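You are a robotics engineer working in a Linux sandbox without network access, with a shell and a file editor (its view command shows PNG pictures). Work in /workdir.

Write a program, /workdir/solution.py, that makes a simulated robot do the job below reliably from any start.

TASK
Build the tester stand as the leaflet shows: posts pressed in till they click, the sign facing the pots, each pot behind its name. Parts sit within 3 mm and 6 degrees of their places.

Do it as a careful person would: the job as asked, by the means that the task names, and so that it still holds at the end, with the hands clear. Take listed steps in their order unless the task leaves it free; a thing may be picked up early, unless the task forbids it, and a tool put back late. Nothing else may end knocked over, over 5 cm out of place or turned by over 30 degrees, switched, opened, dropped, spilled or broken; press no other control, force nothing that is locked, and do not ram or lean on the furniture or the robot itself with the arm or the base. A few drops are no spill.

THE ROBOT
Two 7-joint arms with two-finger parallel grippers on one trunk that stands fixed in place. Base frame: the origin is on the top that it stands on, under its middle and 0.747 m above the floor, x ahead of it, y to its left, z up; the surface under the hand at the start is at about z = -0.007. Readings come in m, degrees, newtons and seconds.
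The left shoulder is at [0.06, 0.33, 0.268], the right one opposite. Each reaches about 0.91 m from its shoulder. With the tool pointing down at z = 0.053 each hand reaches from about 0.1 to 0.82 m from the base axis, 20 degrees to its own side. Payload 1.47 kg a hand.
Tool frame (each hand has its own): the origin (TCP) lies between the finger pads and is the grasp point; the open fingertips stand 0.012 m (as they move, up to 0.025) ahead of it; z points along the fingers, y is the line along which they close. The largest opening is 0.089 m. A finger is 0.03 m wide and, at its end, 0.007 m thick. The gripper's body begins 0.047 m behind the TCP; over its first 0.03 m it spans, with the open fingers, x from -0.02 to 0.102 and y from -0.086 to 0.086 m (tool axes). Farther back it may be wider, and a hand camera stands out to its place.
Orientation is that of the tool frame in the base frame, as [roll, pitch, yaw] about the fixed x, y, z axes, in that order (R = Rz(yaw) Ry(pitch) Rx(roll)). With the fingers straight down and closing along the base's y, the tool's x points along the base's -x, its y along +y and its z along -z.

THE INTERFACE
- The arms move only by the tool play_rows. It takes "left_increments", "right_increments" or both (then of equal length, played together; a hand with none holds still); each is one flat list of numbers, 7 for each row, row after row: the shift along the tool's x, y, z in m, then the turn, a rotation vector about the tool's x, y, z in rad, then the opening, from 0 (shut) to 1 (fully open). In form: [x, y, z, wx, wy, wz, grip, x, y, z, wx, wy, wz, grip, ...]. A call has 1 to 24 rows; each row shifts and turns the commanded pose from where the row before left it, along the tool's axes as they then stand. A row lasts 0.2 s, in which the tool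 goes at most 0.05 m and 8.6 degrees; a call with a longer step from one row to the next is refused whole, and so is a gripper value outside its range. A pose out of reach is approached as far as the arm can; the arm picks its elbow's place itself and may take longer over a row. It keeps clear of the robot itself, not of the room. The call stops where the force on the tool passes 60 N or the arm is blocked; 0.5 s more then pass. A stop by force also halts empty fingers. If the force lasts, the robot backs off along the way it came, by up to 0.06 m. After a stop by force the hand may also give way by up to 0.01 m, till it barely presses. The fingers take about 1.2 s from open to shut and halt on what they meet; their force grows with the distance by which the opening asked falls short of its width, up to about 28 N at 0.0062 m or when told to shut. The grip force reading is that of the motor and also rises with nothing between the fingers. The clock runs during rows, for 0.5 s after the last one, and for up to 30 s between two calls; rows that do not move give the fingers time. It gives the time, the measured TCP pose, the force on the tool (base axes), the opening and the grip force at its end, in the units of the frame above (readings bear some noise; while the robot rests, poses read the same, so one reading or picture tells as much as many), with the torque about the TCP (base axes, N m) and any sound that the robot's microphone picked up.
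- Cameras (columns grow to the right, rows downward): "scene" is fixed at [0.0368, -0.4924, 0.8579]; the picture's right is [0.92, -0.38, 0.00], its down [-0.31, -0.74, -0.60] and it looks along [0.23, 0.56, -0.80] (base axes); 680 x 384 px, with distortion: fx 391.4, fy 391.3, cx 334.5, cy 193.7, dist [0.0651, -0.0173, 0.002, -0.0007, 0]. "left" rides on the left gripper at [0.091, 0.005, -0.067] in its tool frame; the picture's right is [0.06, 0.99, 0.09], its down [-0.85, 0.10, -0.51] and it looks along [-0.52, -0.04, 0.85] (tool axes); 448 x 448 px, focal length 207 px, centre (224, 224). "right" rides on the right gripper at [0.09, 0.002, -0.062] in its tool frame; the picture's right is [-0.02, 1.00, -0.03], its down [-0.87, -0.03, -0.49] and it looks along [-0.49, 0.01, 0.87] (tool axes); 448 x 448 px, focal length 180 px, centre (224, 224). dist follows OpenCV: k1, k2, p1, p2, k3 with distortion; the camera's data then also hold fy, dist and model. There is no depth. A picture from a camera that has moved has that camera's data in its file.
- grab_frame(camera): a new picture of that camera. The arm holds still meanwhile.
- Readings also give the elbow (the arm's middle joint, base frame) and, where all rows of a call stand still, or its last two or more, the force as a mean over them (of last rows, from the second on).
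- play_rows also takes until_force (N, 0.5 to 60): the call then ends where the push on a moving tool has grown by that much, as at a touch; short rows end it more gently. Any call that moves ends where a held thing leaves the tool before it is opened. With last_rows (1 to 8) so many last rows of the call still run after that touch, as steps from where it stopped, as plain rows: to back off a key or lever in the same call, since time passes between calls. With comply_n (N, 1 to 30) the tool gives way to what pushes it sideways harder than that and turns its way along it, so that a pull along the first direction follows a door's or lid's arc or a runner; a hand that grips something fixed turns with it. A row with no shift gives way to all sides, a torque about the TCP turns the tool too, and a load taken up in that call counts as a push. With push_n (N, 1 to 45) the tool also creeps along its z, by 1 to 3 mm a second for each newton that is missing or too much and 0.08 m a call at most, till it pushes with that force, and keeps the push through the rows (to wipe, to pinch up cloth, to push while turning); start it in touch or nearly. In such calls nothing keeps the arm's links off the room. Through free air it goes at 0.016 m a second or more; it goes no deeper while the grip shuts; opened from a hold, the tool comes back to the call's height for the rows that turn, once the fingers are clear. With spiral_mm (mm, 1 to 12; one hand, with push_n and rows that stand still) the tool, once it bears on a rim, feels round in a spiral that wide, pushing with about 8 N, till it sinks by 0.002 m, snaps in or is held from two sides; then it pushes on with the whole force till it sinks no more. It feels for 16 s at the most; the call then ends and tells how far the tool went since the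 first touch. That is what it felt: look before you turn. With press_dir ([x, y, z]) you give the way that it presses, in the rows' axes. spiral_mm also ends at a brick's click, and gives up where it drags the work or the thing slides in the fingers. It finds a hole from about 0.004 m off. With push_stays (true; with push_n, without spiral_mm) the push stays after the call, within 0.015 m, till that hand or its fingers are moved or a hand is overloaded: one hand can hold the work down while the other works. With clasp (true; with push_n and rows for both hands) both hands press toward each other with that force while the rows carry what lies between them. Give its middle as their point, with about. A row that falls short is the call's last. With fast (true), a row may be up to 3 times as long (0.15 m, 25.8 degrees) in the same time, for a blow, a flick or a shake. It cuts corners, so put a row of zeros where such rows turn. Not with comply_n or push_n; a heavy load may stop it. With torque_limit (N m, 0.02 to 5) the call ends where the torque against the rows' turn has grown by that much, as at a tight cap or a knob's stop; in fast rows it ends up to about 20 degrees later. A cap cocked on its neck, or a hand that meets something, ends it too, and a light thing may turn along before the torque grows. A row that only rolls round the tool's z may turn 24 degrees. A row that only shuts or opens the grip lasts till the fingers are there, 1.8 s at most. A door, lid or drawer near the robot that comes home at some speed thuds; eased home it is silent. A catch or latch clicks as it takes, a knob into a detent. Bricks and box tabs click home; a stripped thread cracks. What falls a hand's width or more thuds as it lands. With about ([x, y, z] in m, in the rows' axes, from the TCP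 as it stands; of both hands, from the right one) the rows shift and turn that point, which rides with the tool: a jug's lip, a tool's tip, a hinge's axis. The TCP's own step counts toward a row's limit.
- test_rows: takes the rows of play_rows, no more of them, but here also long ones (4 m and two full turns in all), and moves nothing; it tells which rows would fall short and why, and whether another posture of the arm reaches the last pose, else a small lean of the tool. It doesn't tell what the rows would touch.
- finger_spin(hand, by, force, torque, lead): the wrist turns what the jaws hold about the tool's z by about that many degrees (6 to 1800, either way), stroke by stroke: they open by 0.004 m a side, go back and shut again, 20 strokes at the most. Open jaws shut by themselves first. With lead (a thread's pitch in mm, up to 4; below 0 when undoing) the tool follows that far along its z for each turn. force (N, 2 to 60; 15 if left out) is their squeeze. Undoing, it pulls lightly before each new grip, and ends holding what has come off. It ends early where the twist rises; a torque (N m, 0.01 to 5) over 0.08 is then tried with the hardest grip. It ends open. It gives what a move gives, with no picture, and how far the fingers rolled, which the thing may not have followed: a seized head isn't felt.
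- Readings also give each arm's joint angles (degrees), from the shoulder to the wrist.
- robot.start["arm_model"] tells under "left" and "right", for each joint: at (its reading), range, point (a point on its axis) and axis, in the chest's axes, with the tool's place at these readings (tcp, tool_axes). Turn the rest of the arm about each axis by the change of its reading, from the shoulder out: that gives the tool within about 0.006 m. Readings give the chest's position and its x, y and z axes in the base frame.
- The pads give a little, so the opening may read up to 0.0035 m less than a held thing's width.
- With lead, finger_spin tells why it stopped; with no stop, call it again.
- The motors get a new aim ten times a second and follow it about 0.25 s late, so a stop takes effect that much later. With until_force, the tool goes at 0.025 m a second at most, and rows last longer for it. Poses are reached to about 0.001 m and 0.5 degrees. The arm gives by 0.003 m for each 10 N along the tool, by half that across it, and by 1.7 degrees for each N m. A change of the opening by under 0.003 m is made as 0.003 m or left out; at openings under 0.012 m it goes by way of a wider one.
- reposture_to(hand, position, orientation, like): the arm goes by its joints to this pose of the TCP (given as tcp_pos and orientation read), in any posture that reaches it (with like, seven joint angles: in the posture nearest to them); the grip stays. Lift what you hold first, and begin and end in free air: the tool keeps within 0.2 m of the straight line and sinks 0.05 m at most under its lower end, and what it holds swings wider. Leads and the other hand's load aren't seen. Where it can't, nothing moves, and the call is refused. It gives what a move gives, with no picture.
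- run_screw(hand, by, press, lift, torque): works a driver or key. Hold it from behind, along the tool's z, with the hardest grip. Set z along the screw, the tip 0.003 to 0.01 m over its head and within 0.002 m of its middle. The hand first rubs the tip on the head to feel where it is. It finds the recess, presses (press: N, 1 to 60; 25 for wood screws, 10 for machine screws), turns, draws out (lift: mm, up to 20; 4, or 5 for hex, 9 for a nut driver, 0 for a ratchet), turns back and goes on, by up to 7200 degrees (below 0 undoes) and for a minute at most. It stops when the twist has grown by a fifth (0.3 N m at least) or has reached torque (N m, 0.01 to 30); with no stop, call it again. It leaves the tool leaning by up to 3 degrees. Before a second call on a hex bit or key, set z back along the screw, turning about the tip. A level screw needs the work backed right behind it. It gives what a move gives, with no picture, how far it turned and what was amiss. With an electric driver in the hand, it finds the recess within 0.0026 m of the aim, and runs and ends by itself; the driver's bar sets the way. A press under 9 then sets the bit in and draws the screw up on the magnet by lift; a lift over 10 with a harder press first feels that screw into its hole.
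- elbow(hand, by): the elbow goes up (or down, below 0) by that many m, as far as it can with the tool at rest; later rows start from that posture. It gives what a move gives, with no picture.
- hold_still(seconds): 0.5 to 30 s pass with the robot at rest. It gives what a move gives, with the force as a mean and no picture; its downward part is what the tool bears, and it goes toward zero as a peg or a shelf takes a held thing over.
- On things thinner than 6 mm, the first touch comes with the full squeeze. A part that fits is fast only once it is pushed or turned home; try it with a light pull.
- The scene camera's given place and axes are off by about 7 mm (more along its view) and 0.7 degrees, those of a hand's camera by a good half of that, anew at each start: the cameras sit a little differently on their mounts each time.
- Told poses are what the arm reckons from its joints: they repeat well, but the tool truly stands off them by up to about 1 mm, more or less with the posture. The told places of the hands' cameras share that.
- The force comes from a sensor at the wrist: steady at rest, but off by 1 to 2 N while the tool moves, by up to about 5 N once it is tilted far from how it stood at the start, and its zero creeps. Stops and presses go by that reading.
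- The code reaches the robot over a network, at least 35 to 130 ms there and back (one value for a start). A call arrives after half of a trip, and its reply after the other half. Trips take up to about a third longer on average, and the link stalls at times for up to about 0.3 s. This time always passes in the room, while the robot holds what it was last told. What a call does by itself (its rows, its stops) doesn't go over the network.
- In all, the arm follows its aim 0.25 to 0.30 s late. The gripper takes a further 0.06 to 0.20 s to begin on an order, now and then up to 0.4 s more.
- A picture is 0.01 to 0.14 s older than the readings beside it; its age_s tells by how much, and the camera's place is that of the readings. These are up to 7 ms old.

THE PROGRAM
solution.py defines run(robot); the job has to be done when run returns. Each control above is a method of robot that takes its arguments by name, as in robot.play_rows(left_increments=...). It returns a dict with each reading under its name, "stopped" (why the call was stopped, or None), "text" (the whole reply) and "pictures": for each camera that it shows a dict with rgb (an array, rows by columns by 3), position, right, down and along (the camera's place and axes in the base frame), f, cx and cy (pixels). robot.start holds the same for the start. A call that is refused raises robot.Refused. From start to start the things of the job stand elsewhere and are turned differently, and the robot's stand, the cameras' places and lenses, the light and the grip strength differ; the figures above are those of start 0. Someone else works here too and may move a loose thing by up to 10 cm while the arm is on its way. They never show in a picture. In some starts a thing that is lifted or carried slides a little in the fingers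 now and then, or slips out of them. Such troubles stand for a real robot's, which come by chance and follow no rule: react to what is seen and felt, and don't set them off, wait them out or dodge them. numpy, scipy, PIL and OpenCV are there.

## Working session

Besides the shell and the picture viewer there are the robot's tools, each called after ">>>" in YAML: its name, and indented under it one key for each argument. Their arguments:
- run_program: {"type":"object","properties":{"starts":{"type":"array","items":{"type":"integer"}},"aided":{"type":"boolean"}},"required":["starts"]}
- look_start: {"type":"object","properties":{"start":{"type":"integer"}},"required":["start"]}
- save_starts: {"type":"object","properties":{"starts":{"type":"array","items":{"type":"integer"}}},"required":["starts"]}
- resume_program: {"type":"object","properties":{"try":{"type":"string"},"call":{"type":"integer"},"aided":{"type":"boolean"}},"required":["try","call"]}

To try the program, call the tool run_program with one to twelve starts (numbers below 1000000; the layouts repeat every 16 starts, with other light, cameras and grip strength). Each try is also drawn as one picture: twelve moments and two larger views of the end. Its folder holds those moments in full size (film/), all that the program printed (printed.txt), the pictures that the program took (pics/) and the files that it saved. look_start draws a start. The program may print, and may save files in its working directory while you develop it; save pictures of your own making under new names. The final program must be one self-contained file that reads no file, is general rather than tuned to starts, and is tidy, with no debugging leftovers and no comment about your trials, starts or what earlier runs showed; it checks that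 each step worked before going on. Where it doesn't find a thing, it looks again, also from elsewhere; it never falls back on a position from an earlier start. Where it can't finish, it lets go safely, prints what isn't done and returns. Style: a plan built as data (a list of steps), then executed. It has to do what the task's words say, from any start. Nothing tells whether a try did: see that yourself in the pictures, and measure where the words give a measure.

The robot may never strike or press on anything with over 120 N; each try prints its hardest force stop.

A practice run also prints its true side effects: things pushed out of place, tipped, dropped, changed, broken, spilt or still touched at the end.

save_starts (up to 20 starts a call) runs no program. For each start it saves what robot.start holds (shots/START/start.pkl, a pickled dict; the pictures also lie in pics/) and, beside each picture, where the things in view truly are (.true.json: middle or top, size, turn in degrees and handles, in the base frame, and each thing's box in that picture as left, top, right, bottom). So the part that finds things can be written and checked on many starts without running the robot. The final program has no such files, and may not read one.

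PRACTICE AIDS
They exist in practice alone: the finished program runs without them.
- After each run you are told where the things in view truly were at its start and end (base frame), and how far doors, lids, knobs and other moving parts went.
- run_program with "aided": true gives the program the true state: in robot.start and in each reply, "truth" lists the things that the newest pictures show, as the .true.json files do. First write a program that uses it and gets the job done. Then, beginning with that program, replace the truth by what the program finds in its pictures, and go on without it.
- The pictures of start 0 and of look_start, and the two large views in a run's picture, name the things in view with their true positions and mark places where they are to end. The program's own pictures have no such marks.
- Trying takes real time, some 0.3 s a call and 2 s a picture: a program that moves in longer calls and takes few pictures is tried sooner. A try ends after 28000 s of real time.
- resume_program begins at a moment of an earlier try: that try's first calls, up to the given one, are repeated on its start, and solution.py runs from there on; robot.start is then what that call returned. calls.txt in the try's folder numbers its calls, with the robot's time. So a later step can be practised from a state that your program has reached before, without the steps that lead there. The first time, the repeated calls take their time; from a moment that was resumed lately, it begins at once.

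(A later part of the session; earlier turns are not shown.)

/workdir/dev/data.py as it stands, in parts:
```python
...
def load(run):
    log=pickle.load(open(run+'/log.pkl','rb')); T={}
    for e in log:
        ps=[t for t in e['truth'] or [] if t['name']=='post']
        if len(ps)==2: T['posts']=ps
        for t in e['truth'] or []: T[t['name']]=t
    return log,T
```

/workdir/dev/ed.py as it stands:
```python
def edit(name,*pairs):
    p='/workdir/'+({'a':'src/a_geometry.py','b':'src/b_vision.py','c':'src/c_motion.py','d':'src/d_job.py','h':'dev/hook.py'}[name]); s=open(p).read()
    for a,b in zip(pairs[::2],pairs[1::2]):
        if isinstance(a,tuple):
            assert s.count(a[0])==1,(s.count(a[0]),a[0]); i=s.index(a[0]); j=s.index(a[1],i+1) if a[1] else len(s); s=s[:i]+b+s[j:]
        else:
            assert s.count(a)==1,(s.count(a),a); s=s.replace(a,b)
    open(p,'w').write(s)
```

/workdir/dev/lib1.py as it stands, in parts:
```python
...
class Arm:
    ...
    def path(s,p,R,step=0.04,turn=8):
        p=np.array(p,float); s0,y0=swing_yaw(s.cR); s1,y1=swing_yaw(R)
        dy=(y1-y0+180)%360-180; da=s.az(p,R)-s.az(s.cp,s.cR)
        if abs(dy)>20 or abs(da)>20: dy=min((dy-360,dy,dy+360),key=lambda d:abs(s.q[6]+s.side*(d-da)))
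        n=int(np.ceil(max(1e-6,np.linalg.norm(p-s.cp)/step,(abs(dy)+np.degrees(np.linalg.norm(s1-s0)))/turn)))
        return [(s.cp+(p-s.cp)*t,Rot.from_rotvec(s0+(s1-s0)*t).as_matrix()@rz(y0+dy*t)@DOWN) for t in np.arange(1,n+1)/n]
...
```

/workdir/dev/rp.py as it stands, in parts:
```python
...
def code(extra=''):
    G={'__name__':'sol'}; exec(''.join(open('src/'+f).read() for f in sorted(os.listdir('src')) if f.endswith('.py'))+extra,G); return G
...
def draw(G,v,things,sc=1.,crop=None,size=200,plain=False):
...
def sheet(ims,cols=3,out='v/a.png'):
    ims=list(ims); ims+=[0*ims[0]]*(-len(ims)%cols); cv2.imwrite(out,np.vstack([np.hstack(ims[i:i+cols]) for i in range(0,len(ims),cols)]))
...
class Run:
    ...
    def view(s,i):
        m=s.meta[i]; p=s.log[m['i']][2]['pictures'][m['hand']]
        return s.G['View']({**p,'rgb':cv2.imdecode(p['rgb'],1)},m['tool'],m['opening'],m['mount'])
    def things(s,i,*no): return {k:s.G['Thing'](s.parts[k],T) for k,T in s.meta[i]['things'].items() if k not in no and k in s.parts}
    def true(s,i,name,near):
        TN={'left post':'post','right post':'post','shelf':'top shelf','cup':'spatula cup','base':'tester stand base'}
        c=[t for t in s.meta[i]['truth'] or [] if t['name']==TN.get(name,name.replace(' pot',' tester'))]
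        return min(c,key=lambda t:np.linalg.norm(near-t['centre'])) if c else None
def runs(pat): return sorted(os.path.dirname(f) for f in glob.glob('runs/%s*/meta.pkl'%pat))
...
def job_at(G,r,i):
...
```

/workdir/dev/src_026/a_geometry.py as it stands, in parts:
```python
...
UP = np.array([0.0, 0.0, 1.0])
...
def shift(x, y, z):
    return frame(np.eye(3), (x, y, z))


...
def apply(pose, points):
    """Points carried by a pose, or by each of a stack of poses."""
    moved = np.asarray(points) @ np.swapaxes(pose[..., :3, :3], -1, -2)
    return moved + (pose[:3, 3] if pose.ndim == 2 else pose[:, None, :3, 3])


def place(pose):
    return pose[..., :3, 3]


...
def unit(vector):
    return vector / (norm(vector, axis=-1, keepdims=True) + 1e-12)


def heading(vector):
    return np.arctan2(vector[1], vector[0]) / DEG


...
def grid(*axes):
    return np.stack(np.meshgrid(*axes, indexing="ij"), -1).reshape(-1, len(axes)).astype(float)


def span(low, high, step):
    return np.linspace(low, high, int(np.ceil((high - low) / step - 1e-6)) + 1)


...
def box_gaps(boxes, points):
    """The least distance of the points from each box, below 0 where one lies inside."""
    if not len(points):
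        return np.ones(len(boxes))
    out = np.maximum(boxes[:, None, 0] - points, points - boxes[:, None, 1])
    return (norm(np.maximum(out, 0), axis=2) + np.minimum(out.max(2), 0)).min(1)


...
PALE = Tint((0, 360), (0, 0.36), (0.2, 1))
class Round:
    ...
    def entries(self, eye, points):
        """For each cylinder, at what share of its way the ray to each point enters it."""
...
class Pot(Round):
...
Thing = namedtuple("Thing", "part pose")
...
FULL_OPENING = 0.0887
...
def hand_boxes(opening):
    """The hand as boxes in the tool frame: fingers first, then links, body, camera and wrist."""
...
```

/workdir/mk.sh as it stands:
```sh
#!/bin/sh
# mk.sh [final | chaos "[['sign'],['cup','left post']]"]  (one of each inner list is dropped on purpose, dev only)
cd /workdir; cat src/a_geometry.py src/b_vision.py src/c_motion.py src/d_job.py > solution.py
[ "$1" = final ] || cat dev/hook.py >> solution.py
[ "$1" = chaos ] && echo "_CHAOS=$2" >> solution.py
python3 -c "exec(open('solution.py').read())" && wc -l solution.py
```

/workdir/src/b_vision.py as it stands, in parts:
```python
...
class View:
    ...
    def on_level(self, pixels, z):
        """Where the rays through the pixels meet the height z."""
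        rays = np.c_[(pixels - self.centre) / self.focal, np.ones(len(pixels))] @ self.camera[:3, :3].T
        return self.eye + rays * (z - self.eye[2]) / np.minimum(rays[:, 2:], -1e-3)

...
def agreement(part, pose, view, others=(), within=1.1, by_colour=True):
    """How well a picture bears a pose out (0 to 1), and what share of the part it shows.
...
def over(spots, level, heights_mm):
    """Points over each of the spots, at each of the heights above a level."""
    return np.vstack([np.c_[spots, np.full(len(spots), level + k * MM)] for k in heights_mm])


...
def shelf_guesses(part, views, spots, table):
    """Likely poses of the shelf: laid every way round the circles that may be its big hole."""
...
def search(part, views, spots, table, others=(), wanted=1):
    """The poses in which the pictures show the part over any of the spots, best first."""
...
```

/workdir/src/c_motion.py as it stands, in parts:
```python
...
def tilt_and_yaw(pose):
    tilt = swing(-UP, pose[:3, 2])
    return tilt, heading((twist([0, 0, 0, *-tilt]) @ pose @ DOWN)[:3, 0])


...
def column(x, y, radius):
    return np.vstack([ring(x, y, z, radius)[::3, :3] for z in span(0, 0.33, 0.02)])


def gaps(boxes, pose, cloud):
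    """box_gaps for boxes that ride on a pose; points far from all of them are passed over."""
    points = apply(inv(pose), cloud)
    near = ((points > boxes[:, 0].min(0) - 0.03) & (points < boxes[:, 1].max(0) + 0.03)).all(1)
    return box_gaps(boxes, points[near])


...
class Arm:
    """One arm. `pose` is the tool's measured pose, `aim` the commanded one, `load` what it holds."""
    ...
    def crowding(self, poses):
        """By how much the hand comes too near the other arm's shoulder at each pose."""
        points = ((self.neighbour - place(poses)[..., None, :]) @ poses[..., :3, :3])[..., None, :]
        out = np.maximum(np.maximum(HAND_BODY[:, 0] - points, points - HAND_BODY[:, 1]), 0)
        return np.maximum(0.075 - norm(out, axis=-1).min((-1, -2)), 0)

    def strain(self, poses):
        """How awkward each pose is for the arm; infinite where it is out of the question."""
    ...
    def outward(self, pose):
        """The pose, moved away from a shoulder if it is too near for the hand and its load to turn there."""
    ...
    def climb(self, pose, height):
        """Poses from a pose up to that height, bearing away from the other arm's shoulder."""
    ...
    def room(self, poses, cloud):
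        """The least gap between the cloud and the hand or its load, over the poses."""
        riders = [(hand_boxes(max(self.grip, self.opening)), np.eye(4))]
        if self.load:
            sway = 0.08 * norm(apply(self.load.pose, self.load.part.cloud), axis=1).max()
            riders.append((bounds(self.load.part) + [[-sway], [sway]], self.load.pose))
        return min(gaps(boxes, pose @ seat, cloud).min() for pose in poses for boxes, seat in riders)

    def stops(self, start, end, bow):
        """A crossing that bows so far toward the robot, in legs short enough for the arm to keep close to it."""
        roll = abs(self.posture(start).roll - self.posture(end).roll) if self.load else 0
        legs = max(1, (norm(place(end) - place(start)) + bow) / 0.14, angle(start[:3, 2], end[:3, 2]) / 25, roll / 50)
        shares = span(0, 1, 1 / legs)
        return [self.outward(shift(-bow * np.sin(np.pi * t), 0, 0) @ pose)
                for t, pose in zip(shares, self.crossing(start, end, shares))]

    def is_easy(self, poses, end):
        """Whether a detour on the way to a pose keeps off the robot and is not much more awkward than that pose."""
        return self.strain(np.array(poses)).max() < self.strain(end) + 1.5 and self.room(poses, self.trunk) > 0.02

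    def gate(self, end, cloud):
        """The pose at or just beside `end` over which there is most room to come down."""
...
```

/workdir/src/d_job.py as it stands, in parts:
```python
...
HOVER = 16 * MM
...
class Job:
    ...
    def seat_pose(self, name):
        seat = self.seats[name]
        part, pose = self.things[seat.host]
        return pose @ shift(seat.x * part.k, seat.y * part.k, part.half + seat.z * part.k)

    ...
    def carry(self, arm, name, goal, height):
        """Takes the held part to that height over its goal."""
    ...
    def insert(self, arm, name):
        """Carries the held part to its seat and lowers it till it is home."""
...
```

```bash
cd /workdir && cat dev/y5.py && cat dev/y2.py && cat dev/rp.py
```

```text
import sys,time; sys.path.insert(0,'dev')
from rp import *
G=code(); globals().update({k:v for k,v in G.items() if k not in('run','__name__')})
r=Run(G,'028_112'); M=r.meta; n='lemongrass pot'
i0=max(i for i,m in enumerate(M) if m['load'] is not None)+1; t=r.true(len(M)-1,n,np.zeros(3)); print(i0,t['centre'],t['yaw'],t['tilt'],[ (r.true(i,n,np.zeros(3)) or {}).get('centre') for i in range(i0,i0+9,2)])
ims=[]; c=np.array(t['centre'])
for i in (i0,i0+3):
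    vs=[r.view(k) for k in range(i,i+3)]; th=r.things(i,n); part=r.parts[n]
    F=search(part,vs,c[:2]+grid(*[span(-.05,.05,3e-3)]*2),r.table,list(th.values())); print([(place(f.pose)*1e3,f.pose[:3,2].round(2).tolist(),round(f.score,2)) for f in F])
    b=max((settle(part,shift(*c)@rz(a)@ry(90),vs,list(th.values())) for a in range(0,360,15)),key=lambda f:f.score); print('best',b.score,place(b.pose)*1e3,heading(b.pose[:3,2]),[np.round([agreement(part,b.pose,v,th.values(),by_colour=k) for k in (1,0)],2).tolist() for v in vs])
    if i==i0: ims+=[draw(G,v,[Thing(part,b.pose)],3,c,150) for v in vs]
r=Run(G,'028_110'); i=len(r.meta)-1; j=job_at(G,r,i); part,T=j.things['cup']; print(place(T)*1e3,T[:3,2].round(2).tolist(),r.true(i,'cup',place(T))['centre'])
ims+=[draw(G,r.view(k),j.things,1.2,place(T),150) for k in (i-2,i-1)]
src=j.site('cup',frame(rz(heading(T[:3,2]))@ry(angle(T[:3,2],UP)),place(T)),.06)
for h,a in j.arms.items():
    os_=[(c+o.cost,angle(hold[:3,2],-UP)) for c,hold in ways_to_hold(part,True) for o in options(a,part,hold,src,(8e-3,5e-3,3e-3))]; print(h,len(os_),np.round(sorted(os_)[:6],1).tolist())
for run in ('028_113','028_117'):
    r=Run(G,run); i=max(i for i,m in enumerate(r.meta) if m['name']=='shelf'); T=r.things(i+1)['shelf'].pose
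    ims+=[draw(G,r.view(k),[],1.1,place(T),150) for k in ((i-2,i-1,i) if run[-1]=='3' else (i-1,i))]
sheet(ims,5)
import sys,time; sys.path.insert(0,'dev')
from rp import *
G=code(); globals().update({k:v for k,v in G.items() if k not in('run','__name__')})
out=[]
def trav(a,end,cloud):
    t=time.time(); R_=a.route(end,cloud); g=(place(R_.down[-2])-place(end))*1e3
    s=np.array([place(p) for p in R_.stops]); bow=(np.linspace(s[0,0],s[-1,0],len(s))-s[:,0]).max()
    out.append('%3.0f r%2.0f g%2.0f b%2.0f n%d %2.0fs'%(R_.stops[0][2,3]*1e3,min(99,R_.room*1e3),norm(g[:2]),bow*1e3,len(s)-1,time.time()-t))
Arm.travel=trav; Arm.check_reach=lambda *a:0
seen=set()
for d in runs('02')[::-1]:
    L=int(d.split('start')[1])%16
    r=Run(G,d)
    if L in seen or not any(m['name']=='vanilla pot' for m in r.meta): continue
    seen.add(L); out.clear(); done=set()
    for i,m in enumerate(r.meta):
        if m['load'] is not None and m['name'] not in done and isinstance(r.parts[m['name']],Round):
            done.add(m['name']); j=job_at(G,r,i); n=m['name']; j.things.pop(n,None)
            try: j.carry(j.arms[m['hand']],n,j.seat_pose(n),j.seats[n].depth*1e-3+HOVER)
            except Trouble: out.append('-'*22)
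    print('%2d'%L,' | '.join(out),flush=True)
# from rp import *; G=replay(run[,code]) -> namespace after the replay (G['_VIEWS'], G['_S']['job'])
import pickle,cv2,numpy as np,io,contextlib,glob,os
np.set_printoptions(precision=1,suppress=True,linewidth=220)
class End(BaseException): pass
class Fake:
    class Refused(Exception): pass
    def __init__(s,run,upto=1e9):
        s.start,s.log=pickle.load(open(run+'/log.pkl','rb')); s.i=0; s.replay=True; s.upto=upto
    def __getattr__(s,k):
        def call(**kw):
            if s.i>=min(len(s.log),s.upto) or s.log[s.i][0]!=k: raise End((s.i,k))
            rep=s.log[s.i][2]; s.i+=1
            if isinstance(rep,str): raise s.Refused(rep)
            if rep.get('pictures'): rep={**rep,'pictures':{c:{**p,'rgb':cv2.imdecode(p['rgb'],1)} for c,p in rep['pictures'].items()}}
            return rep
        return call
def R(n): return n if '/' in n else glob.glob('runs/'+n.replace('_','_start'))[0]
def code(extra=''):
    G={'__name__':'sol'}; exec(''.join(open('src/'+f).read() for f in sorted(os.listdir('src')) if f.endswith('.py'))+extra,G); return G
def replay(run,upto=1e9,new=False,quiet=True):
    run=R(run); G={'__name__':'sol'}; exec(open('solution.py' if new else run+'/solution.py').read().split('# ======== dev hook')[0]+(open('dev/hook.py').read() if new or '_slim' not in open(run+'/solution.py').read() else open(run+'/solution.py').read().split('# ======== dev hook')[1]),G)
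    with contextlib.redirect_stdout(io.StringIO()) if quiet else contextlib.nullcontext():
        try: G['run'](Fake(run,upto))
        except End as e: print('replay ended',e)
    return G
def draw(G,v,things,sc=1.,crop=None,size=200,plain=False):
    im=cv2.resize((255*(v.image[...,::-1]/255)**.75).astype(np.uint8),None,fx=sc,fy=sc,interpolation=cv2.INTER_CUBIC)
    things=[t for t in (things.values() if isinstance(things,dict) else things) if hasattr(t[0],'edges')]
    for t in [] if plain else things:
        part,T=t; E,_=G['edges_in_view'](part,T,v,[o for o in things if o is not t])
        if len(E)<3: continue
        m=v.match(T,E,2)
        for p,a,b in zip(v.pixels(G['apply'](T,E[:,:3])),m.weight,m.offset):
            cv2.circle(im,tuple(int(round(q)) for q in (p+.5)*sc-.5),1 if sc>1.3 else 0,(0,255,0) if a>.5 and abs(b)<1.1 else (0,0,255),-1)
    if crop is not None:
        c=np.clip((v.pixels(np.array(crop))*sc).astype(int),size,im.shape[0]-size); im=im[c[1]-size:c[1]+size,c[0]-size:c[0]+size]
    return np.ascontiguousarray(im)
def sheet(ims,cols=3,out='v/a.png'):
    ims=list(ims); ims+=[0*ims[0]]*(-len(ims)%cols); cv2.imwrite(out,np.vstack([np.hstack(ims[i:i+cols]) for i in range(0,len(ims),cols)]))
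def calls(run,a,b):
    st,log=pickle.load(open(R(run)+'/log.pkl','rb'))
    for i,(k,kw,rep) in list(enumerate([l for l in log if not isinstance(l[2],str)],1))[a-1:b]:
        h=kw.get('hand') or kw.get('camera') or [x for x in kw if 'incr' in x][0].split('_')[0]
        if h+'_tcp_pos' not in rep: print(i,k,h,rep['text'][:150] if k=='test_rows' else ''); continue
        print(i,k[:4],h[0],len(kw.get(h+'_increments',[]))//7,{a:b for a,b in kw.items() if 'incr' not in a and a not in('position','orientation','like','press_dir')} or '','t',rep['t'],np.array(rep[h+'_tcp_pos'])*1e3,np.array(rep[h+'_orientation']),'F',rep[h+'_contact_force'],'o %.1f'%(rep[h+'_opening']*1e3),'q',np.round(rep[h+'_joint angles']).astype(int),(rep['stopped'] or '')[:60])
def disk_views(G,run,hand):
    "views of one hand rebuilt from pics/ (open fingers assumed), calibrated on the first seven"
    import json
    fs=sorted(glob.glob(R(run)+'/pics/*_%s.png'%hand),key=lambda f:int(os.path.basename(f).split('_')[0]))[1:]
    vs=[]
    for f in fs:
        p=json.load(open(f[:-3]+'json')); p['rgb']=cv2.imread(f)[...,::-1]
        cam=G['frame'](G['Rotation'].from_matrix(np.c_[p['right'],p['down'],p['along']]).as_matrix(),p['position'])
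        M=G['frame'](G['Rotation'].from_matrix(np.c_[[0,1,0],[-.866,0,-.5],[-.5,0,.866]]).as_matrix(),(.09,0,-.065))
        vs.append(G['View'](p,cam@np.linalg.inv(M),.0887,np.eye(4)))
    s=list(G['refit_sightings']([(v,G['find_base'](v,G['Base'](1),.011,G['span'](.84,1.16,.02))) for v in vs[:7]])); c=G['solve_mount'](s)
    for v in vs: v.remount(c.mount)
    return vs,c
class Run:
    "Run(G,'015_1'): .meta[i] (hand,tool,things,load,name,truth), .view(i), .parts, .things(i)"
    def __init__(s,G,run):
        s.G=G; s.dir=R(run); s.start,s.log=pickle.load(open(s.dir+'/log.pkl','rb')); s.meta=pickle.load(open(s.dir+'/meta.pkl','rb'))
        for m in s.meta: m['truth']=s.log[m['i']][2].get('truth')
        k=s.scale=s.meta[-1]['scale']; s.table=s.meta[-1]['table']; g=lambda n:G[n]
        s.parts={'base':g('Base')(k),'shelf':g('Shelf')(k),'sign':g('Sign')(k),'lemongrass pot':g('Pot')(k,g('GREEN')),'cup':g('Cup')(k,g('GREY')),**dict.fromkeys(g('WARM_POTS'),g('Pot')(k,g('ORANGE_BROWN'))),**dict.fromkeys(g('POSTS'),g('Post')(k,g('DARK_BROWN'))),**dict.fromkeys(g('HOLDERS'),g('Holder')(k))}
    def view(s,i):
        m=s.meta[i]; p=s.log[m['i']][2]['pictures'][m['hand']]
        return s.G['View']({**p,'rgb':cv2.imdecode(p['rgb'],1)},m['tool'],m['opening'],m['mount'])
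    def things(s,i,*no): return {k:s.G['Thing'](s.parts[k],T) for k,T in s.meta[i]['things'].items() if k not in no and k in s.parts}
    def true(s,i,name,near):
        TN={'left post':'post','right post':'post','shelf':'top shelf','cup':'spatula cup','base':'tester stand base'}
        c=[t for t in s.meta[i]['truth'] or [] if t['name']==TN.get(name,name.replace(' pot',' tester'))]
        return min(c,key=lambda t:np.linalg.norm(near-t['centre'])) if c else None
def runs(pat): return sorted(os.path.dirname(f) for f in glob.glob('runs/%s*/meta.pkl'%pat))
def carries(r):
    "(name, first view, last own view before any correction, side view or None, true slide in the tool frame mm, true tilt - believed tilt)"
    G=r.G; M=r.meta; inv=np.linalg.inv
    for i,m in enumerate(M):
        if m['load'] is not None and M[i-1]['load'] is None and M[i-1]['hand']==m['hand']:
            j=i
            while j+1<len(M) and M[j+1]['load'] is not None and M[j+1]['hand']==m['hand'] and j<i+2: j+=1
            if j==i: continue
            t=[r.true(k,m['name'],(M[k]['tool']@m['load'])[:3,3]) for k in (i,j)]
            if None in t: continue
            d=G['apply'](inv(M[j]['tool']),t[1]['centre'])-G['apply'](inv(m['tool']),t[0]['centre'])
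            yield m['name'],i,j,(j+1 if j+1<len(M) and M[j+1]['hand']!=m['hand'] else None),d*1e3,min(t[1]['tilt'],180-t[1]['tilt'])
def job_at(G,r,i):
    "a Job in the state of view i (leaflet from the truth)"
    g=lambda n:G[n]; j=g('Job')(Fake(r.dir)); j.robot.log=None; j.parts=r.parts; j.table=r.table; j.things=r.things(i); j.lost=set(j.parts)-set(j.things)
    t=next(t for m in r.meta[:20] for t in m['truth'] or [] if 'leaflet' in t['name'])
    T=g('shift')(*t['centre'][:2],r.table)@g('rz')(t['yaw'])@g('shift')(0,-t['size'][1]/2,0)
    j.things['leaflet']=g('Thing')(g('Obstacle')(g('leaflet_points')(g('span')(-.6,.6,.04),g('span')(0,1,.04))-(0,.01,0)),T)
    for n,x in zip(('lemongrass pot','turmeric pot','vanilla pot'),(-75,0,75)): j.seats[n]=j.seats[n]._replace(x=x)
    j.flat_spots=[g('place')(g('raised')(t.pose,-t.part.half)) for k,t in r.things(20).items() if 'pot' in k or k=='cup']
    m=r.meta[i]
    for h,a in j.arms.items(): a.aim=a.pose=g('frame')(g('pointing')(180),a.shoulder+(0,.37*a.side,-.03)); a.parked=True
    a=j.arms[m['hand']]; a.aim=a.pose=m['tool']; a.opening=a.grip=m['opening']
    if m['load'] is not None: a.load=g('Thing')(r.parts[m['name']],m['load']); a.grip=0
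    j.use=lambda h:j.arms[h]
    return j
```

```bash
cd /workdir && export OPENBLAS_NUM_THREADS=1 && cp -r src dev/src_028 && python3 - <<'E'
import sys; sys.path.insert(0,'dev')
from ed import edit
edit('b',
'''def guesses_by_tint(part, views, spots, table):
    """Likely poses over the spots, for each way of resting in turn."""
''','''def footings(spots, table, others):
    """Points over the spots on which a part may rest: on the table, a tray, the base or the shelf."""
    feet = [over(spots, table, (3, 10, 18))]
    for part, pose in others:
        if isinstance(part, Shelf):
            top = over(spots, pose[2, 3] + part.half, [0])
            feet.append(top[(abs(apply(inv(pose), top)) < part.boxes[0, 1])[:, :2].all(1)])
    return np.vstack(feet)


def guesses_by_tint(part, views, feet):
    """Likely poses over the feet, for each way of resting in turn."""
''',
"        origins = over(spots, table + height, (3, 10, 18))\n","        origins = feet + height * UP\n",
'''    for guesses in (shelf_guesses if isinstance(part, Shelf) else guesses_by_tint)(part, views, spots, table):
''','''    for guesses in (shelf_guesses(part, views, spots, table) if isinstance(part, Shelf)
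                    else guesses_by_tint(part, views, footings(spots, table, others))):
''')
E
cat > dev/y6.py <<'E'
import sys,time; sys.path.insert(0,'dev')
from rp import *
G=code(); globals().update({k:v for k,v in G.items() if k not in('run','__name__')})
for run,n in (('028_115','cup'),('028_116','cup'),('028_112','lemongrass pot')):
    r=Run(G,run); M=r.meta
    i0=max(i for i,m in enumerate(M) if m['load'] is not None)+1; t=r.true(i0+1,n,np.zeros(3)); print(run,i0,t['centre'],t['yaw'],t['tilt'])
    c=np.array(t['centre'])
    for i in (i0,i0+3):
        vs=[r.view(k) for k in range(i,i+3)]; th=r.things(i,n); part=r.parts[n]; print(list(th))
        F=search(part,vs,c[:2]+grid(*[span(-.14,.14,3e-3)]*2),r.table,list(th.values())); print([(place(f.pose)*1e3,f.pose[:3,2].round(2).tolist(),round(f.score,2)) for f in F])
        if F: print([np.round([agreement(part,F[0].pose,v,th.values(),by_colour=k) for k in (1,0)],2).tolist()+[round(unit(apply(inv(F[0].pose),v.eye))[2],2)] for v in vs])
E
python3 dev/y6.py
```

```text
028_115 107 [0.329, -0.003, 0.1] -50.0 0
['base', 'lemongrass pot', 'turmeric pot', 'vanilla pot', 'first holder', 'left post', 'second holder', 'right post', 'shelf', 'sign']
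[(array([328.7,  -3.7, 100. ]), [0.0, -0.0, 1.0], 0.71), (array([236.5,  86.4,  24.2]), [-0.0, 0.0, -1.0], 0.57)]
[[[0.77, 1.0], [0.77, 1.0], np.float64(0.84)], [[0.66, 1.0], [0.66, 1.0], np.float64(0.84)], [[0.7, 1.0], [0.7, 1.0], np.float64(0.84)]]
['base', 'lemongrass pot', 'turmeric pot', 'vanilla pot', 'first holder', 'left post', 'second holder', 'right post', 'shelf', 'sign']
[(array([328.2,  -4.3, 100.6]), [0.0, -0.0, 1.0], 0.61)]
[[[0.59, 1.0], [0.59, 1.0], np.float64(0.46)], [[0.56, 0.71], [0.56, 0.71], np.float64(0.61)], [[0.68, 0.71], [0.68, 0.71], np.float64(0.96)]]
028_116 71 [0.287, 0.046, 0.101] -162.0 0
['base', 'lemongrass pot', 'turmeric pot', 'vanilla pot', 'first holder', 'second holder', 'left post', 'right post', 'shelf', 'sign']
[(array([287. ,  46.6, 101.8]), [-0.0, -0.0, 1.0], 0.82)]
[[[0.84, 1.0], [0.85, 1.0], np.float64(0.83)], [[0.84, 1.0], [0.84, 1.0], np.float64(0.82)], [[0.78, 1.0], [0.78, 1.0], np.float64(0.82)]]
['base', 'lemongrass pot', 'turmeric pot', 'vanilla pot', 'first holder', 'second holder', 'left post', 'right post', 'shelf', 'sign']
[(array([286.8,  46. , 101.6]), [0.01, -0.01, 1.0], 0.76)]
[[[0.69, 0.88], [0.7, 0.88], np.float64(0.67)], [[0.82, 0.88], [0.83, 0.88], np.float64(0.64)], [[0.77, 1.0], [0.77, 1.0], np.float64(0.92)]]
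028_112 82 [0.123, 0.009, 0.013] 99.0 89
['base', 'turmeric pot', 'vanilla pot', 'first holder', 'second holder', 'left post', 'right post', 'shelf', 'sign', 'cup']
[(array([121.6,   8.7,  11.4]), [-0.99, -0.12, -0.0], 0.58)]
[[[0.59, 1.0], [0.59, 1.0], np.float64(0.07)], [[0.38, 1.0], [0.7, 1.0], np.float64(-0.49)], [[0.77, 1.0], [0.78, 1.0], np.float64(-0.37)]]
['base', 'turmeric pot', 'vanilla pot', 'first holder', 'second holder', 'left post', 'right post', 'shelf', 'sign', 'cup']
[]
```

```bash
cd /workdir && export OPENBLAS_NUM_THREADS=1 && python3 - <<'E'
import sys; sys.path.insert(0,'dev')
from ed import edit
edit('a',"(PALE, jar[(self.entries(eye, jar).argmin(0) == 0) & (rise < 0.4)])]","(PALE, jar[(self.entries(eye, jar).argmin(0) == 0) & (-0.25 < rise < 0.4 or rise < -0.7)])]")
E
cat > dev/y7.py <<'E'
import sys,time; sys.path.insert(0,'dev')
from rp import *
old='''
def _p(self, eye):
    lid, jar, rise = self.skin, self.skin * (0.6, 0.6, -1), unit(eye)[2]
    return [(self.tint, lid[(self.entries(eye, lid).argmin(0) == 1) & (rise > -0.75)]),
            (PALE, jar[(self.entries(eye, jar).argmin(0) == 0) & (rise < 0.4)])]
Pot.patches=_p
'''
G=code(old if sys.argv[1]=='old' else ''); globals().update({k:v for k,v in G.items() if k not in('run','__name__')})
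res=[]
for run in runs('027')+runs('028')[:4]:
    r=Run(G,run); M=r.meta
    idx=[i for i in range(20,len(M)-2) if M[i-1]['load'] is not None and all(M[k]['load'] is None and M[k]['hand']==M[i]['hand'] for k in range(i,i+3))]
    for i in [17]+idx[-3::2]:
        vs=[r.view(k) for k in range(i,i+3)]; th=r.things(min(i+3,len(M)-1)); c=vs[1].on_level(np.array([[224.,224]]),r.table)[0]
        for n in ('lemongrass pot','vanilla pot'):
            F=search(r.parts[n],vs,c[:2]+grid(*[span(-.16,.16,3e-3)]*2),r.table,list(th.values()))
            tr=[np.array(t['centre']) for k in range(i,i+3) for t in M[k]['truth'] if 'tester' in t['name'] and 'stand' not in t['name']]
            F=[f for f in F if all(norm(place(f.pose)-t)>.015 for t in tr)]
            res.append(round(F[0].score,2) if F else 0)
print(sys.argv[1],sorted(res)[::-1][:14],len(res))
E
(python3 dev/y7.py old & python3 dev/y7.py new; wait); python3 dev/y6.py | tail -5
```

```text
old [0.64, 0.6, 0.51, 0.49, 0.48, 0, 0, 0, 0, 0, 0, 0, 0, 0] 72
new [0.64, 0.6, 0.55, 0.51, 0.49, 0.48, 0, 0, 0, 0, 0, 0, 0, 0] 72
['base', 'turmeric pot', 'vanilla pot', 'first holder', 'second holder', 'left post', 'right post', 'shelf', 'sign', 'cup']
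[(array([121.6,   8.7,  11.4]), [-0.99, -0.12, -0.0], 0.69)]
[[[0.59, 1.0], [0.59, 1.0], np.float64(0.07)], [[0.7, 1.0], [0.7, 1.0], np.float64(-0.49)], [[0.78, 1.0], [0.78, 1.0], np.float64(-0.37)]]
['base', 'turmeric pot', 'vanilla pot', 'first holder', 'second holder', 'left post', 'right post', 'shelf', 'sign', 'cup']
[]
```

```bash
cd /workdir && export OPENBLAS_NUM_THREADS=1 && cat > dev/y8.py <<'E'
import sys,time; sys.path.insert(0,'dev')
from rp import *
G=code(); globals().update({k:v for k,v in G.items() if k not in('run','__name__')})
r=Run(G,'028_112'); M=r.meta; n='lemongrass pot'; i0=82; part=r.parts[n]
vs=[r.view(k) for k in range(i0,i0+3)]; th=r.things(i0,n); c=np.array([.1216,.0087,.0114])
T=search(part,vs,c[:2]+grid(*[span(-.05,.05,3e-3)]*2),r.table,list(th.values()))[0].pose
ims=[]
for k in range(i0+3,len(M)):
    v=r.view(k); a=[agreement(part,T,v,th.values(),by_colour=b) for b in (1,0)]
    if a[0][1]>0: print(k,np.round(a,2).tolist(),(r.true(k,n,c) or {}).get('centre'),(r.true(k,n,c) or {}).get('yaw'),round(norm(v.eye-c),2))
    if k<i0+6: ims.append(draw(G,v,[Thing(part,T)],3,c,150))
sheet(ims,3)
E
python3 dev/y8.py | head -20
```

```text
85 [[0.86, 1.0], [0.86, 1.0]] [0.123, 0.009, 0.013] 99.0 0.22
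86 [[0.69, 1.0], [0.69, 1.0]] [0.123, 0.009, 0.013] 99.0 0.24
87 [[0.03, 1.0], [0.23, 1.0]] [0.123, 0.009, 0.013] 99.0 0.21
88 [[0.63, 1.0], [0.63, 1.0]] [0.123, 0.009, 0.013] 99.0 0.29
89 [[0.71, 1.0], [0.71, 1.0]] [0.123, 0.009, 0.013] 99.0 0.35
90 [[0.71, 1.0], [0.71, 1.0]] [0.123, 0.009, 0.013] 99.0 0.3
91 [[0.6, 1.0], [0.6, 1.0]] [0.123, 0.009, 0.013] 99.0 0.35
92 [[0.73, 1.0], [0.73, 1.0]] [0.123, 0.009, 0.013] 99.0 0.28
93 [[0.53, 1.0], [0.53, 1.0]] [0.123, 0.009, 0.013] 99.0 0.27
94 [[0.37, 0.6], [0.79, 0.6]] [0.123, 0.009, 0.013] 99.0 0.35
95 [[0.68, 0.57], [0.68, 0.57]] [0.123, 0.009, 0.013] 99.0 0.44
96 [[0.06, 0.69], [0.59, 0.69]] [0.123, 0.009, 0.013] 99.0 0.37
97 [[0.66, 1.0], [0.66, 1.0]] [0.123, 0.009, 0.013] 99.0 0.44
98 [[0.07, 1.0], [0.62, 1.0]] [0.123, 0.009, 0.013] 99.0 0.38
100 [[0.83, 0.44], [0.83, 0.44]] [0.123, 0.009, 0.013] 99.0 0.37
101 [[0.57, 1.0], [0.57, 1.0]] [0.123, 0.009, 0.013] 99.0 0.46
103 [[0.65, 1.0], [0.65, 1.0]] [0.123, 0.009, 0.013] 99.0 0.52
107 [[0.59, 1.0], [0.59, 1.0]] [0.123, 0.009, 0.013] 99.0 0.49
109 [[0.64, 1.0], [0.64, 1.0]] [0.123, 0.009, 0.013] 99.0 0.55
113 [[0.3, 1.0], [0.38, 1.0]] [0.123, 0.009, 0.013] 99.0 0.65
```

View /workdir/v/a.png

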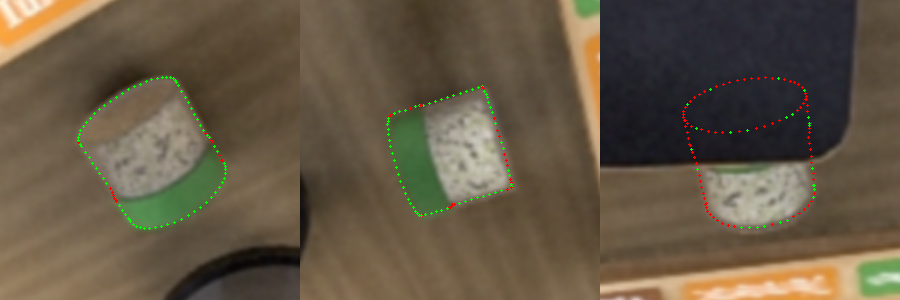

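```bash
cd /workdir && export OPENBLAS_NUM_THREADS=1 && cat > dev/y9.py <<'E'
import sys,time; sys.path.insert(0,'dev')
from rp import *
G=code(); globals().update({k:v for k,v in G.items() if k not in('run','__name__')})
r=Run(G,'028_112'); M=r.meta
ims=[]
for k in (87,96):
    v=r.view(k); print(k,M[k]['hand'],v.eye*1e3,place(v.tool)*1e3); ims.append(draw(G,v,[],1))
sc=cv2.imread(sorted(glob.glob(r.dir+'/film/*'))[-1]); print(sc.shape, sorted(glob.glob(r.dir+'/film/*'))[-3:])
ims.append(cv2.resize(sc,(int(448*sc.shape[1]/sc.shape[0]),448)))
cv2.imwrite('v/a.png',np.hstack(ims))
E
python3 dev/y9.py
```

```text
87 right [ 20.3  10.6 199.2] [108.1  10.4 131. ]
96 right [395.6  -1.8 261.7] [364.8  80.5 193.9]
(400, 640, 3) ['runs/028_start112/film/09_729s.png', 'runs/028_start112/film/10_856s.png', 'runs/028_start112/film/11_964s.png']
```

View /workdir/v/a.png

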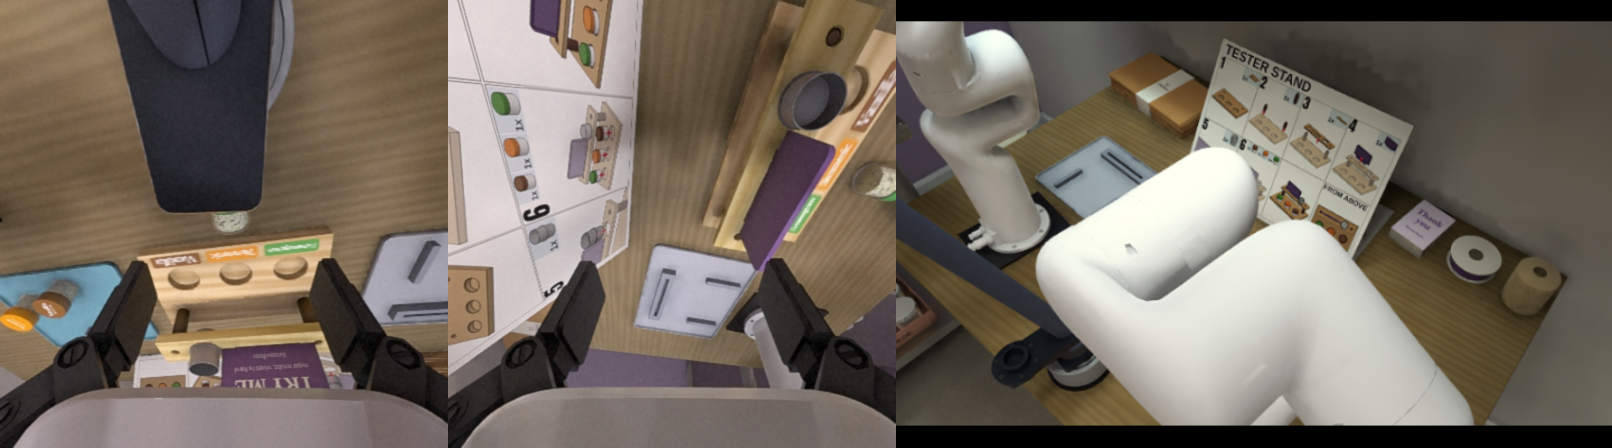

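```bash
cd /workdir && export OPENBLAS_NUM_THREADS=1 && cat > dev/y10.py <<'E'
import sys,time; sys.path.insert(0,'dev')
from rp import *
G=code(); globals().update({k:v for k,v in G.items() if k not in('run','__name__')})
pole=column(0,0,.05); cols=np.vstack([column(.06,.33,.06),column(.06,-.33,.06)])
for d in runs('021')+runs('027')+runs('028'):
    M=pickle.load(open(d+'/meta.pkl','rb'))
    g=[(box_gaps(hand_boxes(.0887),apply(inv(m['tool']),pole)).min()*1e3,i) for i,m in enumerate(M)]
    h=[(box_gaps(hand_boxes(.0887),apply(inv(m['tool']),cols)).min()*1e3,i) for i,m in enumerate(M)]
    print(d[5:],' '.join('%d:%.0f'%(i,a) for a,i in sorted(g)[:3]),'|',' '.join('%d:%.0f'%(i,a) for a,i in sorted(h)[:2]))
E
python3 dev/y10.py
```

```text
021_start52 105:47 106:47 107:53 | 85:32 83:36
021_start68 111:35 112:35 113:52 | 84:27 82:36
021_start71 104:53 105:53 106:68 | 37:53 38:53
021_start72 122:49 123:49 42:54 | 101:67 99:72
021_start73 114:40 115:40 117:48 | 10:78 46:84
021_start74 71:53 95:63 110:68 | 88:7 89:7
021_start75 1:66 8:72 2:79 | 71:10 61:10
021_start76 94:56 95:56 105:65 | 48:62 47:62
021_start80 110:24 111:24 112:46 | 55:74 56:75
021_start81 104:61 105:61 7:82 | 84:36 82:48
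021_start82 105:73 106:73 107:81 | 85:34 83:45
021_start83 113:50 114:50 115:58 | 47:45 48:45
027_start100 111:-17 113:-13 112:-5 | 98:28 85:33
027_start102 78:76 77:76 79:76 | 45:61 46:61
027_start103 124:45 125:45 126:61 | 37:56 38:56
027_start104 136:12 131:45 44:50 | 114:39 115:40
027_start106 101:-6 111:0 103:0 | 105:8 115:9
027_start108 105:-13 139:-13 171:-4 | 151:51 152:51
027_start109 121:-1 122:-1 113:4 | 85:59 84:59
027_start111 106:4 107:4 105:4 | 66:61 64:61
028_start102 151:10 152:10 77:31 | 45:61 47:62
028_start106 78:61 116:65 155:66 | 6:65 139:67
028_start110 32:16 34:17 33:17 | 54:35 56:36
028_start112 126:-13 87:-12 171:-11 | 147:74 46:74
028_start113 115:5 113:10 114:14 | 132:27 130:49
028_start115 122:52 184:52 121:61 | 39:37 40:37
028_start116 127:58 133:65 88:66 | 46:65 47:65
028_start117 116:0 114:11 115:11 | 91:28 10:59
```

```bash
cd /workdir && export OPENBLAS_NUM_THREADS=1 && python3 - <<'E'
import sys; sys.path.insert(0,'dev')
from ed import edit
edit('d','''        clearance = 0.07 if arm.load else 0
''','''        clearance = 0.07 if arm.load else 0
        while gaps(hand_boxes(FULL_OPENING), pose, self.trunk).min() < 0.025:
            pose = shift(0.01, 0, 0) @ pose
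''')
E
python3 dev/y2.py
```

```text
 5 162 r34 g 0 b 0 n3  1s | 107 r99 g 0 b 0 n2  1s | 161 r27 g40 b 0 n3  1s | 127 r27 g20 b 0 n2  1s |  93 r28 g20 b40 n2  1s | 149 r75 g40 b 0 n3  1s
 1 115 r59 g 0 b 0 n3  1s | 124 r31 g 0 b 0 n4  1s | 159 r28 g40 b 0 n3  1s | 112 r27 g40 b35 n3  1s | 100 r28 g20 b69 n3  2s |  89 r28 g20 b35 n3  1s
 6 102 r36 g 0 b 0 n3  1s | 101 r30 g 0 b 0 n2  1s | 153 r26 g40 b 0 n3  1s | 112 r29 g20 b35 n3  1s | 112 r30 g20 b80 n4  1s | 136 r30 g20 b40 n2  1s
15 102 r39 g 0 b 0 n3  1s | 126 r95 g 0 b 0 n2  1s | 171 r37 g40 b 0 n2  1s | 148 r26 g20 b75 n4  2s | 148 r26 g20 b39 n2  2s | 161 r38 g20 b 0 n3  2s
13 150 r29 g 0 b80 n4  1s | 104 r43 g 0 b 0 n1  0s | 159 r30 g40 b 0 n3  1s | 137 r37 g20 b77 n4  2s | 138 r26 g20 b35 n3  2s | 137 r27 g20 b23 n3  1s
12  94 r29 g 0 b 0 n3  1s | 104 r31 g 0 b 0 n4  1s | 151 r26 g40 b 0 n3  1s | 123 r27 g20 b69 n3  2s | 111 r29 g20 b35 n3  1s |  86 r28 g20 b33 n3  1s
10 126 r33 g 0 b 0 n3  1s | ---------------------- | 171 r48 g40 b 0 n3  1s | 233 r99 g20 b 0 n3  3s | 112 r26 g20 b35 n3  1s |  87 r30 g20 b69 n3  1s
 8 107 r37 g 0 b 0 n3  1s | 119 r27 g 0 b 0 n2  1s | 173 r29 g40 b 0 n2  1s | 127 r28 g20 b40 n4  2s |  93 r27 g20 b35 n3  1s |  91 r27 g20 b35 n3  1s
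 7  99 r29 g 0 b 0 n3  1s | 100 r27 g 0 b 0 n4  1s | 158 r29 g40 b 0 n4  1s |  88 r29 g20 b35 n3  1s | 112 r33 g20 b35 n3  1s |  89 r27 g20 b35 n3  1s
 4 162 r30 g 0 b80 n4  1s | 103 r86 g 0 b 0 n1  1s | 171 r43 g40 b 0 n2  1s | 124 r48 g40 b35 n3  1s |  88 r28 g20 b40 n2  1s |  89 r28 g20 b35 n3  1s
11 111 r39 g 0 b 0 n3  1s | 111 r34 g 0 b 0 n2  1s | 174 r37 g40 b 0 n2  1s | 164 r28 g20 b28 n4  1s | 152 r26 g 0 b69 n3  1s | 162 r36 g20 b 0 n3  2s
 9 150 r26 g 0 b 0 n3  1s | 111 r30 g 0 b 0 n1  1s | 158 r28 g40 b 0 n3  1s | 113 r27 g20 b80 n4  2s | 136 r28 g20 b40 n2  2s |  89 r27 g20 b 0 n2  1s
 2 171 r29 g 0 b 0 n3  1s | 112 r51 g 0 b 0 n1  1s | 174 r29 g40 b 0 n2  1s | 137 r32 g40 b 0 n3  1s | 105 r26 g20 b 0 n3  1s |  92 r28 g20 b35 n3  1s
 0 102 r27 g 0 b 0 n3  1s | 118 r29 g 0 b 0 n2  1s | 153 r27 g40 b 0 n3  1s | 112 r28 g20 b80 n4  2s | 113 r27 g20 b35 n3  1s |  89 r32 g20 b35 n3  1s
14 149 r27 g 0 b80 n4  1s | 102 r45 g 0 b 0 n1  0s | 158 r39 g40 b 0 n3  1s | 125 r37 g20 b40 n4  2s | 112 r27 g20 b35 n3  1s | 101 r33 g20 b40 n2  1s
 3 104 r68 g 0 b 0 n3  1s | 123 r30 g 0 b 0 n4  1s | 172 r37 g40 b 0 n3  1s | 125 r30 g20 b35 n3  2s | 125 r33 g20 b35 n3  2s |  89 r26 g20 b35 n3  1s
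```

```bash
cd /workdir && export OPENBLAS_NUM_THREADS=1 && cat > dev/y11.py <<'E'
import sys,time; sys.path.insert(0,'dev')
from rp import *
G=code(); globals().update({k:v for k,v in G.items() if k not in('run','__name__')})
def trav(a,end,cloud):
    print('end',place(end)*1e3,tilt_and_yaw(end)[1],'crowd',a.crowding(end)*1e3,'strain',a.strain(end),'start',place(a.aim)*1e3,tilt_and_yaw(a.aim)[1])
    g=a.gate(end,cloud); print('gate',(place(g)-place(end))*1e3)
    for h in (.09,.12,.15):
      for bow in (0,.04,.08):
        up,down=a.climb(a.aim,h),a.climb(g,h)[::-1]; stops=a.stops(a.outward(up[-1]),a.outward(down[0]),bow)
        print(h,bow,'top',place(down[0])*1e3,'out',place(stops[-1])*1e3,[ '%.0f/%.1f'%(a.room([p],cloud)*1e3,a.strain(p)) for p in stops],a.is_easy(stops,end))
Arm.travel=trav; Arm.check_reach=lambda *a:0
r=Run(G,'028_106')
i=next(i for i,m in enumerate(r.meta) if m['load'] is not None and m['name']=='lemongrass pot'); m=r.meta[i]; j=job_at(G,r,i); n=m['name']; j.things.pop(n,None)
print(place(j.things['base'].pose)*1e3,heading(j.things['base'].pose[:3,0]),m['hand'])
j.carry(j.arms[m['hand']],n,j.seat_pose(n),j.seats[n].depth*1e-3+HOVER)
E
python3 dev/y11.py
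```

```text
[234.1 196.8   0.2] -84.58815387495032 left
end [198.4 269.9  77.5] 75.64883378767118 crowd 0.0 strain 2.6883665682027655 start [ 254.7 -159.4   48.7] 110.53595921346177
gate [-17.3 -10.   14. ]
0.09 0 top [181.1 259.9  91.5] out [267.7 209.6  91.5] ['20/0.8', '1/0.8', '-23/0.8', '-23/0.9'] True
0.09 0.04 top [181.1 259.9  91.5] out [267.7 209.6  91.5] ['20/0.8', '5/0.8', '5/0.8', '-23/0.9'] True
0.09 0.08 top [181.1 259.9  91.5] out [267.7 209.6  91.5] ['20/0.8', '-4/0.8', '24/0.8', '22/0.8', '-23/0.9'] True
0.12 0 top [181.1 259.9 120. ] out [267.7 209.6 120. ] ['33/0.8', '26/0.8', '-12/0.8', '-18/0.9'] True
0.12 0.04 top [181.1 259.9 120. ] out [267.7 209.6 120. ] ['33/0.8', '27/0.8', '5/0.8', '-18/0.9'] True
0.12 0.08 top [181.1 259.9 120. ] out [267.7 209.6 120. ] ['33/0.8', '26/0.8', '78/0.8', '22/0.8', '-18/0.9'] True
0.15 0 top [181.1 259.9 150. ] out [267.7 209.6 150. ] ['1000/0.8', '1000/0.8', '14/0.8', '-18/0.9'] True
0.15 0.04 top [181.1 259.9 150. ] out [267.7 209.6 150. ] ['1000/0.8', '1000/0.8', '19/0.8', '-18/0.9'] True
0.15 0.08 top [181.1 259.9 150. ] out [267.7 209.6 150. ] ['1000/0.8', '1000/0.8', '1000/0.8', '29/0.8', '-18/0.9'] True
```

```bash
cd /workdir && export OPENBLAS_NUM_THREADS=1 && ./mk.sh && df -h /workdir | tail -1 && du -sh runs
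```

```text
2108 solution.py
/dev/vda        252G   12G   70G  15% /
9.9G	runs
```

>>> run_program:
  starts: [120,121,122,123,124,125,126,127,128,129,130,131]
  aided: true

```text
start 120: the program ran to its end; ended at 634 s after 482 calls; force stops 0; side effects: none; picture: runs/029_start120/film.png
truly, at the start (base frame, m): top shelf middle [0.223, 0.44, 0.014], turned 155.0 degrees; sign middle [0.383, 0.392, 0.043], turned 85.0 degrees; spatula cup middle [0.221, -0.097, 0.025], turned 116.0 degrees; lemongrass tester middle [0.23, -0.248, 0.022], turned 25.0 degrees; turmeric tester middle [0.235, -0.171, 0.022], turned 123.0 degrees; vanilla tester middle [0.333, -0.227, 0.022], turned 76.0 degrees; post middle [0.351, -0.107, 0.043], turned 27.0 degrees; post middle [0.347, -0.172, 0.043], turned -93.0 degrees; tester stand leaflet middle [0.54, 0.083, 0.141], turned -94.0 degrees; tester pot tray middle [0.287, -0.169, 0.008], turned -93.0 degrees; tester stand base middle [0.269, 0.101, 0.006], turned -93.0 degrees; tester board tray middle [0.323, 0.397, 0.006], turned -95.0 degrees; card pack middle [0.618, -0.234, 0.013], turned -119.0 degrees; ribbon reel middle [0.567, -0.336, 0.01], turned -95.0 degrees
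truly, at the end (base frame, m): top shelf middle [0.315, 0.099, 0.072], turned -93.0 degrees; sign middle [0.316, 0.129, 0.105], turned -93.0 degrees; spatula cup middle [0.312, 0.046, 0.078], turned -117.0 degrees; lemongrass tester middle [0.245, 0.178, 0.023], turned 163.0 degrees; turmeric tester middle [0.242, 0.103, 0.023], turned -106.0 degrees; vanilla tester middle [0.239, 0.028, 0.023], turned -156.0 degrees; post middle [0.32, 0.194, 0.04], turned 55.0 degrees; post middle [0.311, 0.003, 0.04], turned -77.0 degrees
                                                                                                                                                                                                                                                                                                                                                                                                                                                                                                                                                                                                                                                                                                                                                                                                                                                                                                                                                                                                                                                                                                                                                                                                                                                                                                                                                                                                                                                                                                                                                                                                                                                                                                                                                                                                                                                                                                                                         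                                                                                                                                                                                                                                                                                                                                                                                                                                                                                                                                                                                                                                                         .

start 121: the program ran to its end; ended at 637 s after 455 calls; force stops 0; side effects: none; picture: runs/029_start121/film.png
truly, at the start (base frame, m): top shelf middle [0.216, 0.446, 0.016], turned -86.0 degrees; sign middle [0.317, 0.388, 0.038], turned 94.0 degrees; spatula cup middle [0.275, -0.242, 0.02], turned 105.0 degrees; lemongrass tester middle [0.355, -0.252, 0.018], turned 87.0 degrees; turmeric tester middle [0.267, -0.096, 0.018], turned -147.0 degrees; vanilla tester middle [0.247, -0.179, 0.018], turned -25.0 degrees; post middle [0.357, -0.139, 0.033], turned 112.0 degrees; post middle [0.362, -0.173, 0.038], turned -67.0 degrees; tester stand leaflet middle [0.528, 0.108, 0.134], turned -89.0 degrees; tester pot tray middle [0.304, -0.174, 0.004], turned -90.0 degrees; tester stand base middle [0.247, 0.076, 0.002], turned -86.0 degrees; tester board tray middle [0.26, 0.384, 0.003], turned -86.0 degrees; card pack middle [0.631, -0.186, 0.011], turned -96.0 degrees; ribbon reel middle [0.592, -0.304, 0.007], turned -34.0 degrees; mailer bundle middle [0.585, 0.499, 0.017], turned -84.0 degrees
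truly, at the end (base frame, m): top shelf middle [0.292, 0.078, 0.065], turned -86.0 degrees; sign middle [0.29, 0.107, 0.097], turned -86.0 degrees; spatula cup middle [0.295, 0.029, 0.072], turned -6.0 degrees; lemongrass tester middle [0.218, 0.147, 0.019], turned -95.0 degrees; turmeric tester middle [0.223, 0.074, 0.019], turned 76.0 degrees; vanilla tester middle [0.227, 0.003, 0.019], turned 119.0 degrees; post middle [0.285, 0.17, 0.035], turned 78.0 degrees; post middle [0.297, -0.013, 0.035], turned -41.0 degrees; tester board tray middle [0.259, 0.384, 0.003], turned -86.0 degrees
                                                                                                                                                                                                                                                                                                                                                                                                                                                                                                                                                                                                                                                                                                                                                                                                                                                                                                                                                                                                                                                                                                                                                                                                                                                                                                                                                                                                                                                                                                                                                                                                                                                                                                                                                                                                                                                                      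                                                                                                                                                                                                                                                                                                                                                                                                                                                                                                                                                                                                                                                                                                                            .

start 122: the program ran to its end; ended at 763 s after 534 calls; force stops 0; side effects: none; picture: runs/029_start122/film.png
truly, at the start (base frame, m): top shelf middle [0.157, 0.533, 0.014], turned -34.0 degrees; sign middle [0.29, 0.491, 0.039], turned 95.0 degrees; spatula cup middle [0.238, -0.008, 0.02], turned -18.0 degrees; lemongrass tester middle [0.253, -0.156, 0.017], turned 105.0 degrees; turmeric tester middle [0.233, -0.088, 0.017], turned -58.0 degrees; vanilla tester middle [0.368, -0.112, 0.017], turned -105.0 degrees; post middle [0.349, -0.018, 0.008], turned 105.0 degrees; post middle [0.352, -0.058, 0.039], turned -80.0 degrees; card pack middle [0.629, -0.049, 0.007], turned -77.0 degrees; tester stand leaflet middle [0.514, 0.25, 0.131], turned -85.0 degrees; ribbon reel middle [0.593, -0.18, 0.004], turned -31.0 degrees; tester pot tray middle [0.29, -0.069, 0.002], turned -80.0 degrees; filler base middle [0.52, 0.651, 0.734], turned -85.0 degrees; tester board tray middle [0.227, 0.485, 0.001], turned -85.0 degrees; face cloth middle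 [0.599, -0.022, 0.651], its own corners [[0.495, -0.049, 0.635], [0.601, -0.09, 0.635], [0.718, -0.004, 0.684], [0.556, 0.081, 0.636]], 35% lying open; mailer bundle middle [0.56, 0.629, 0.013], turned -83.0 degrees
truly, at the end (base frame, m): top shelf middle [0.282, 0.202, 0.069], turned -85.0 degrees; sign middle [0.279, 0.233, 0.104], turned -84.0 degrees; lemongrass tester middle [0.198, 0.274, 0.018], turned 73.0 degrees; vanilla tester middle [0.213, 0.118, 0.018], turned 48.0 degrees; post middle [0.273, 0.302, 0.036], turned -39.0 degrees; tester board tray middle [0.227, 0.485, 0.001], turned -85.0 degrees
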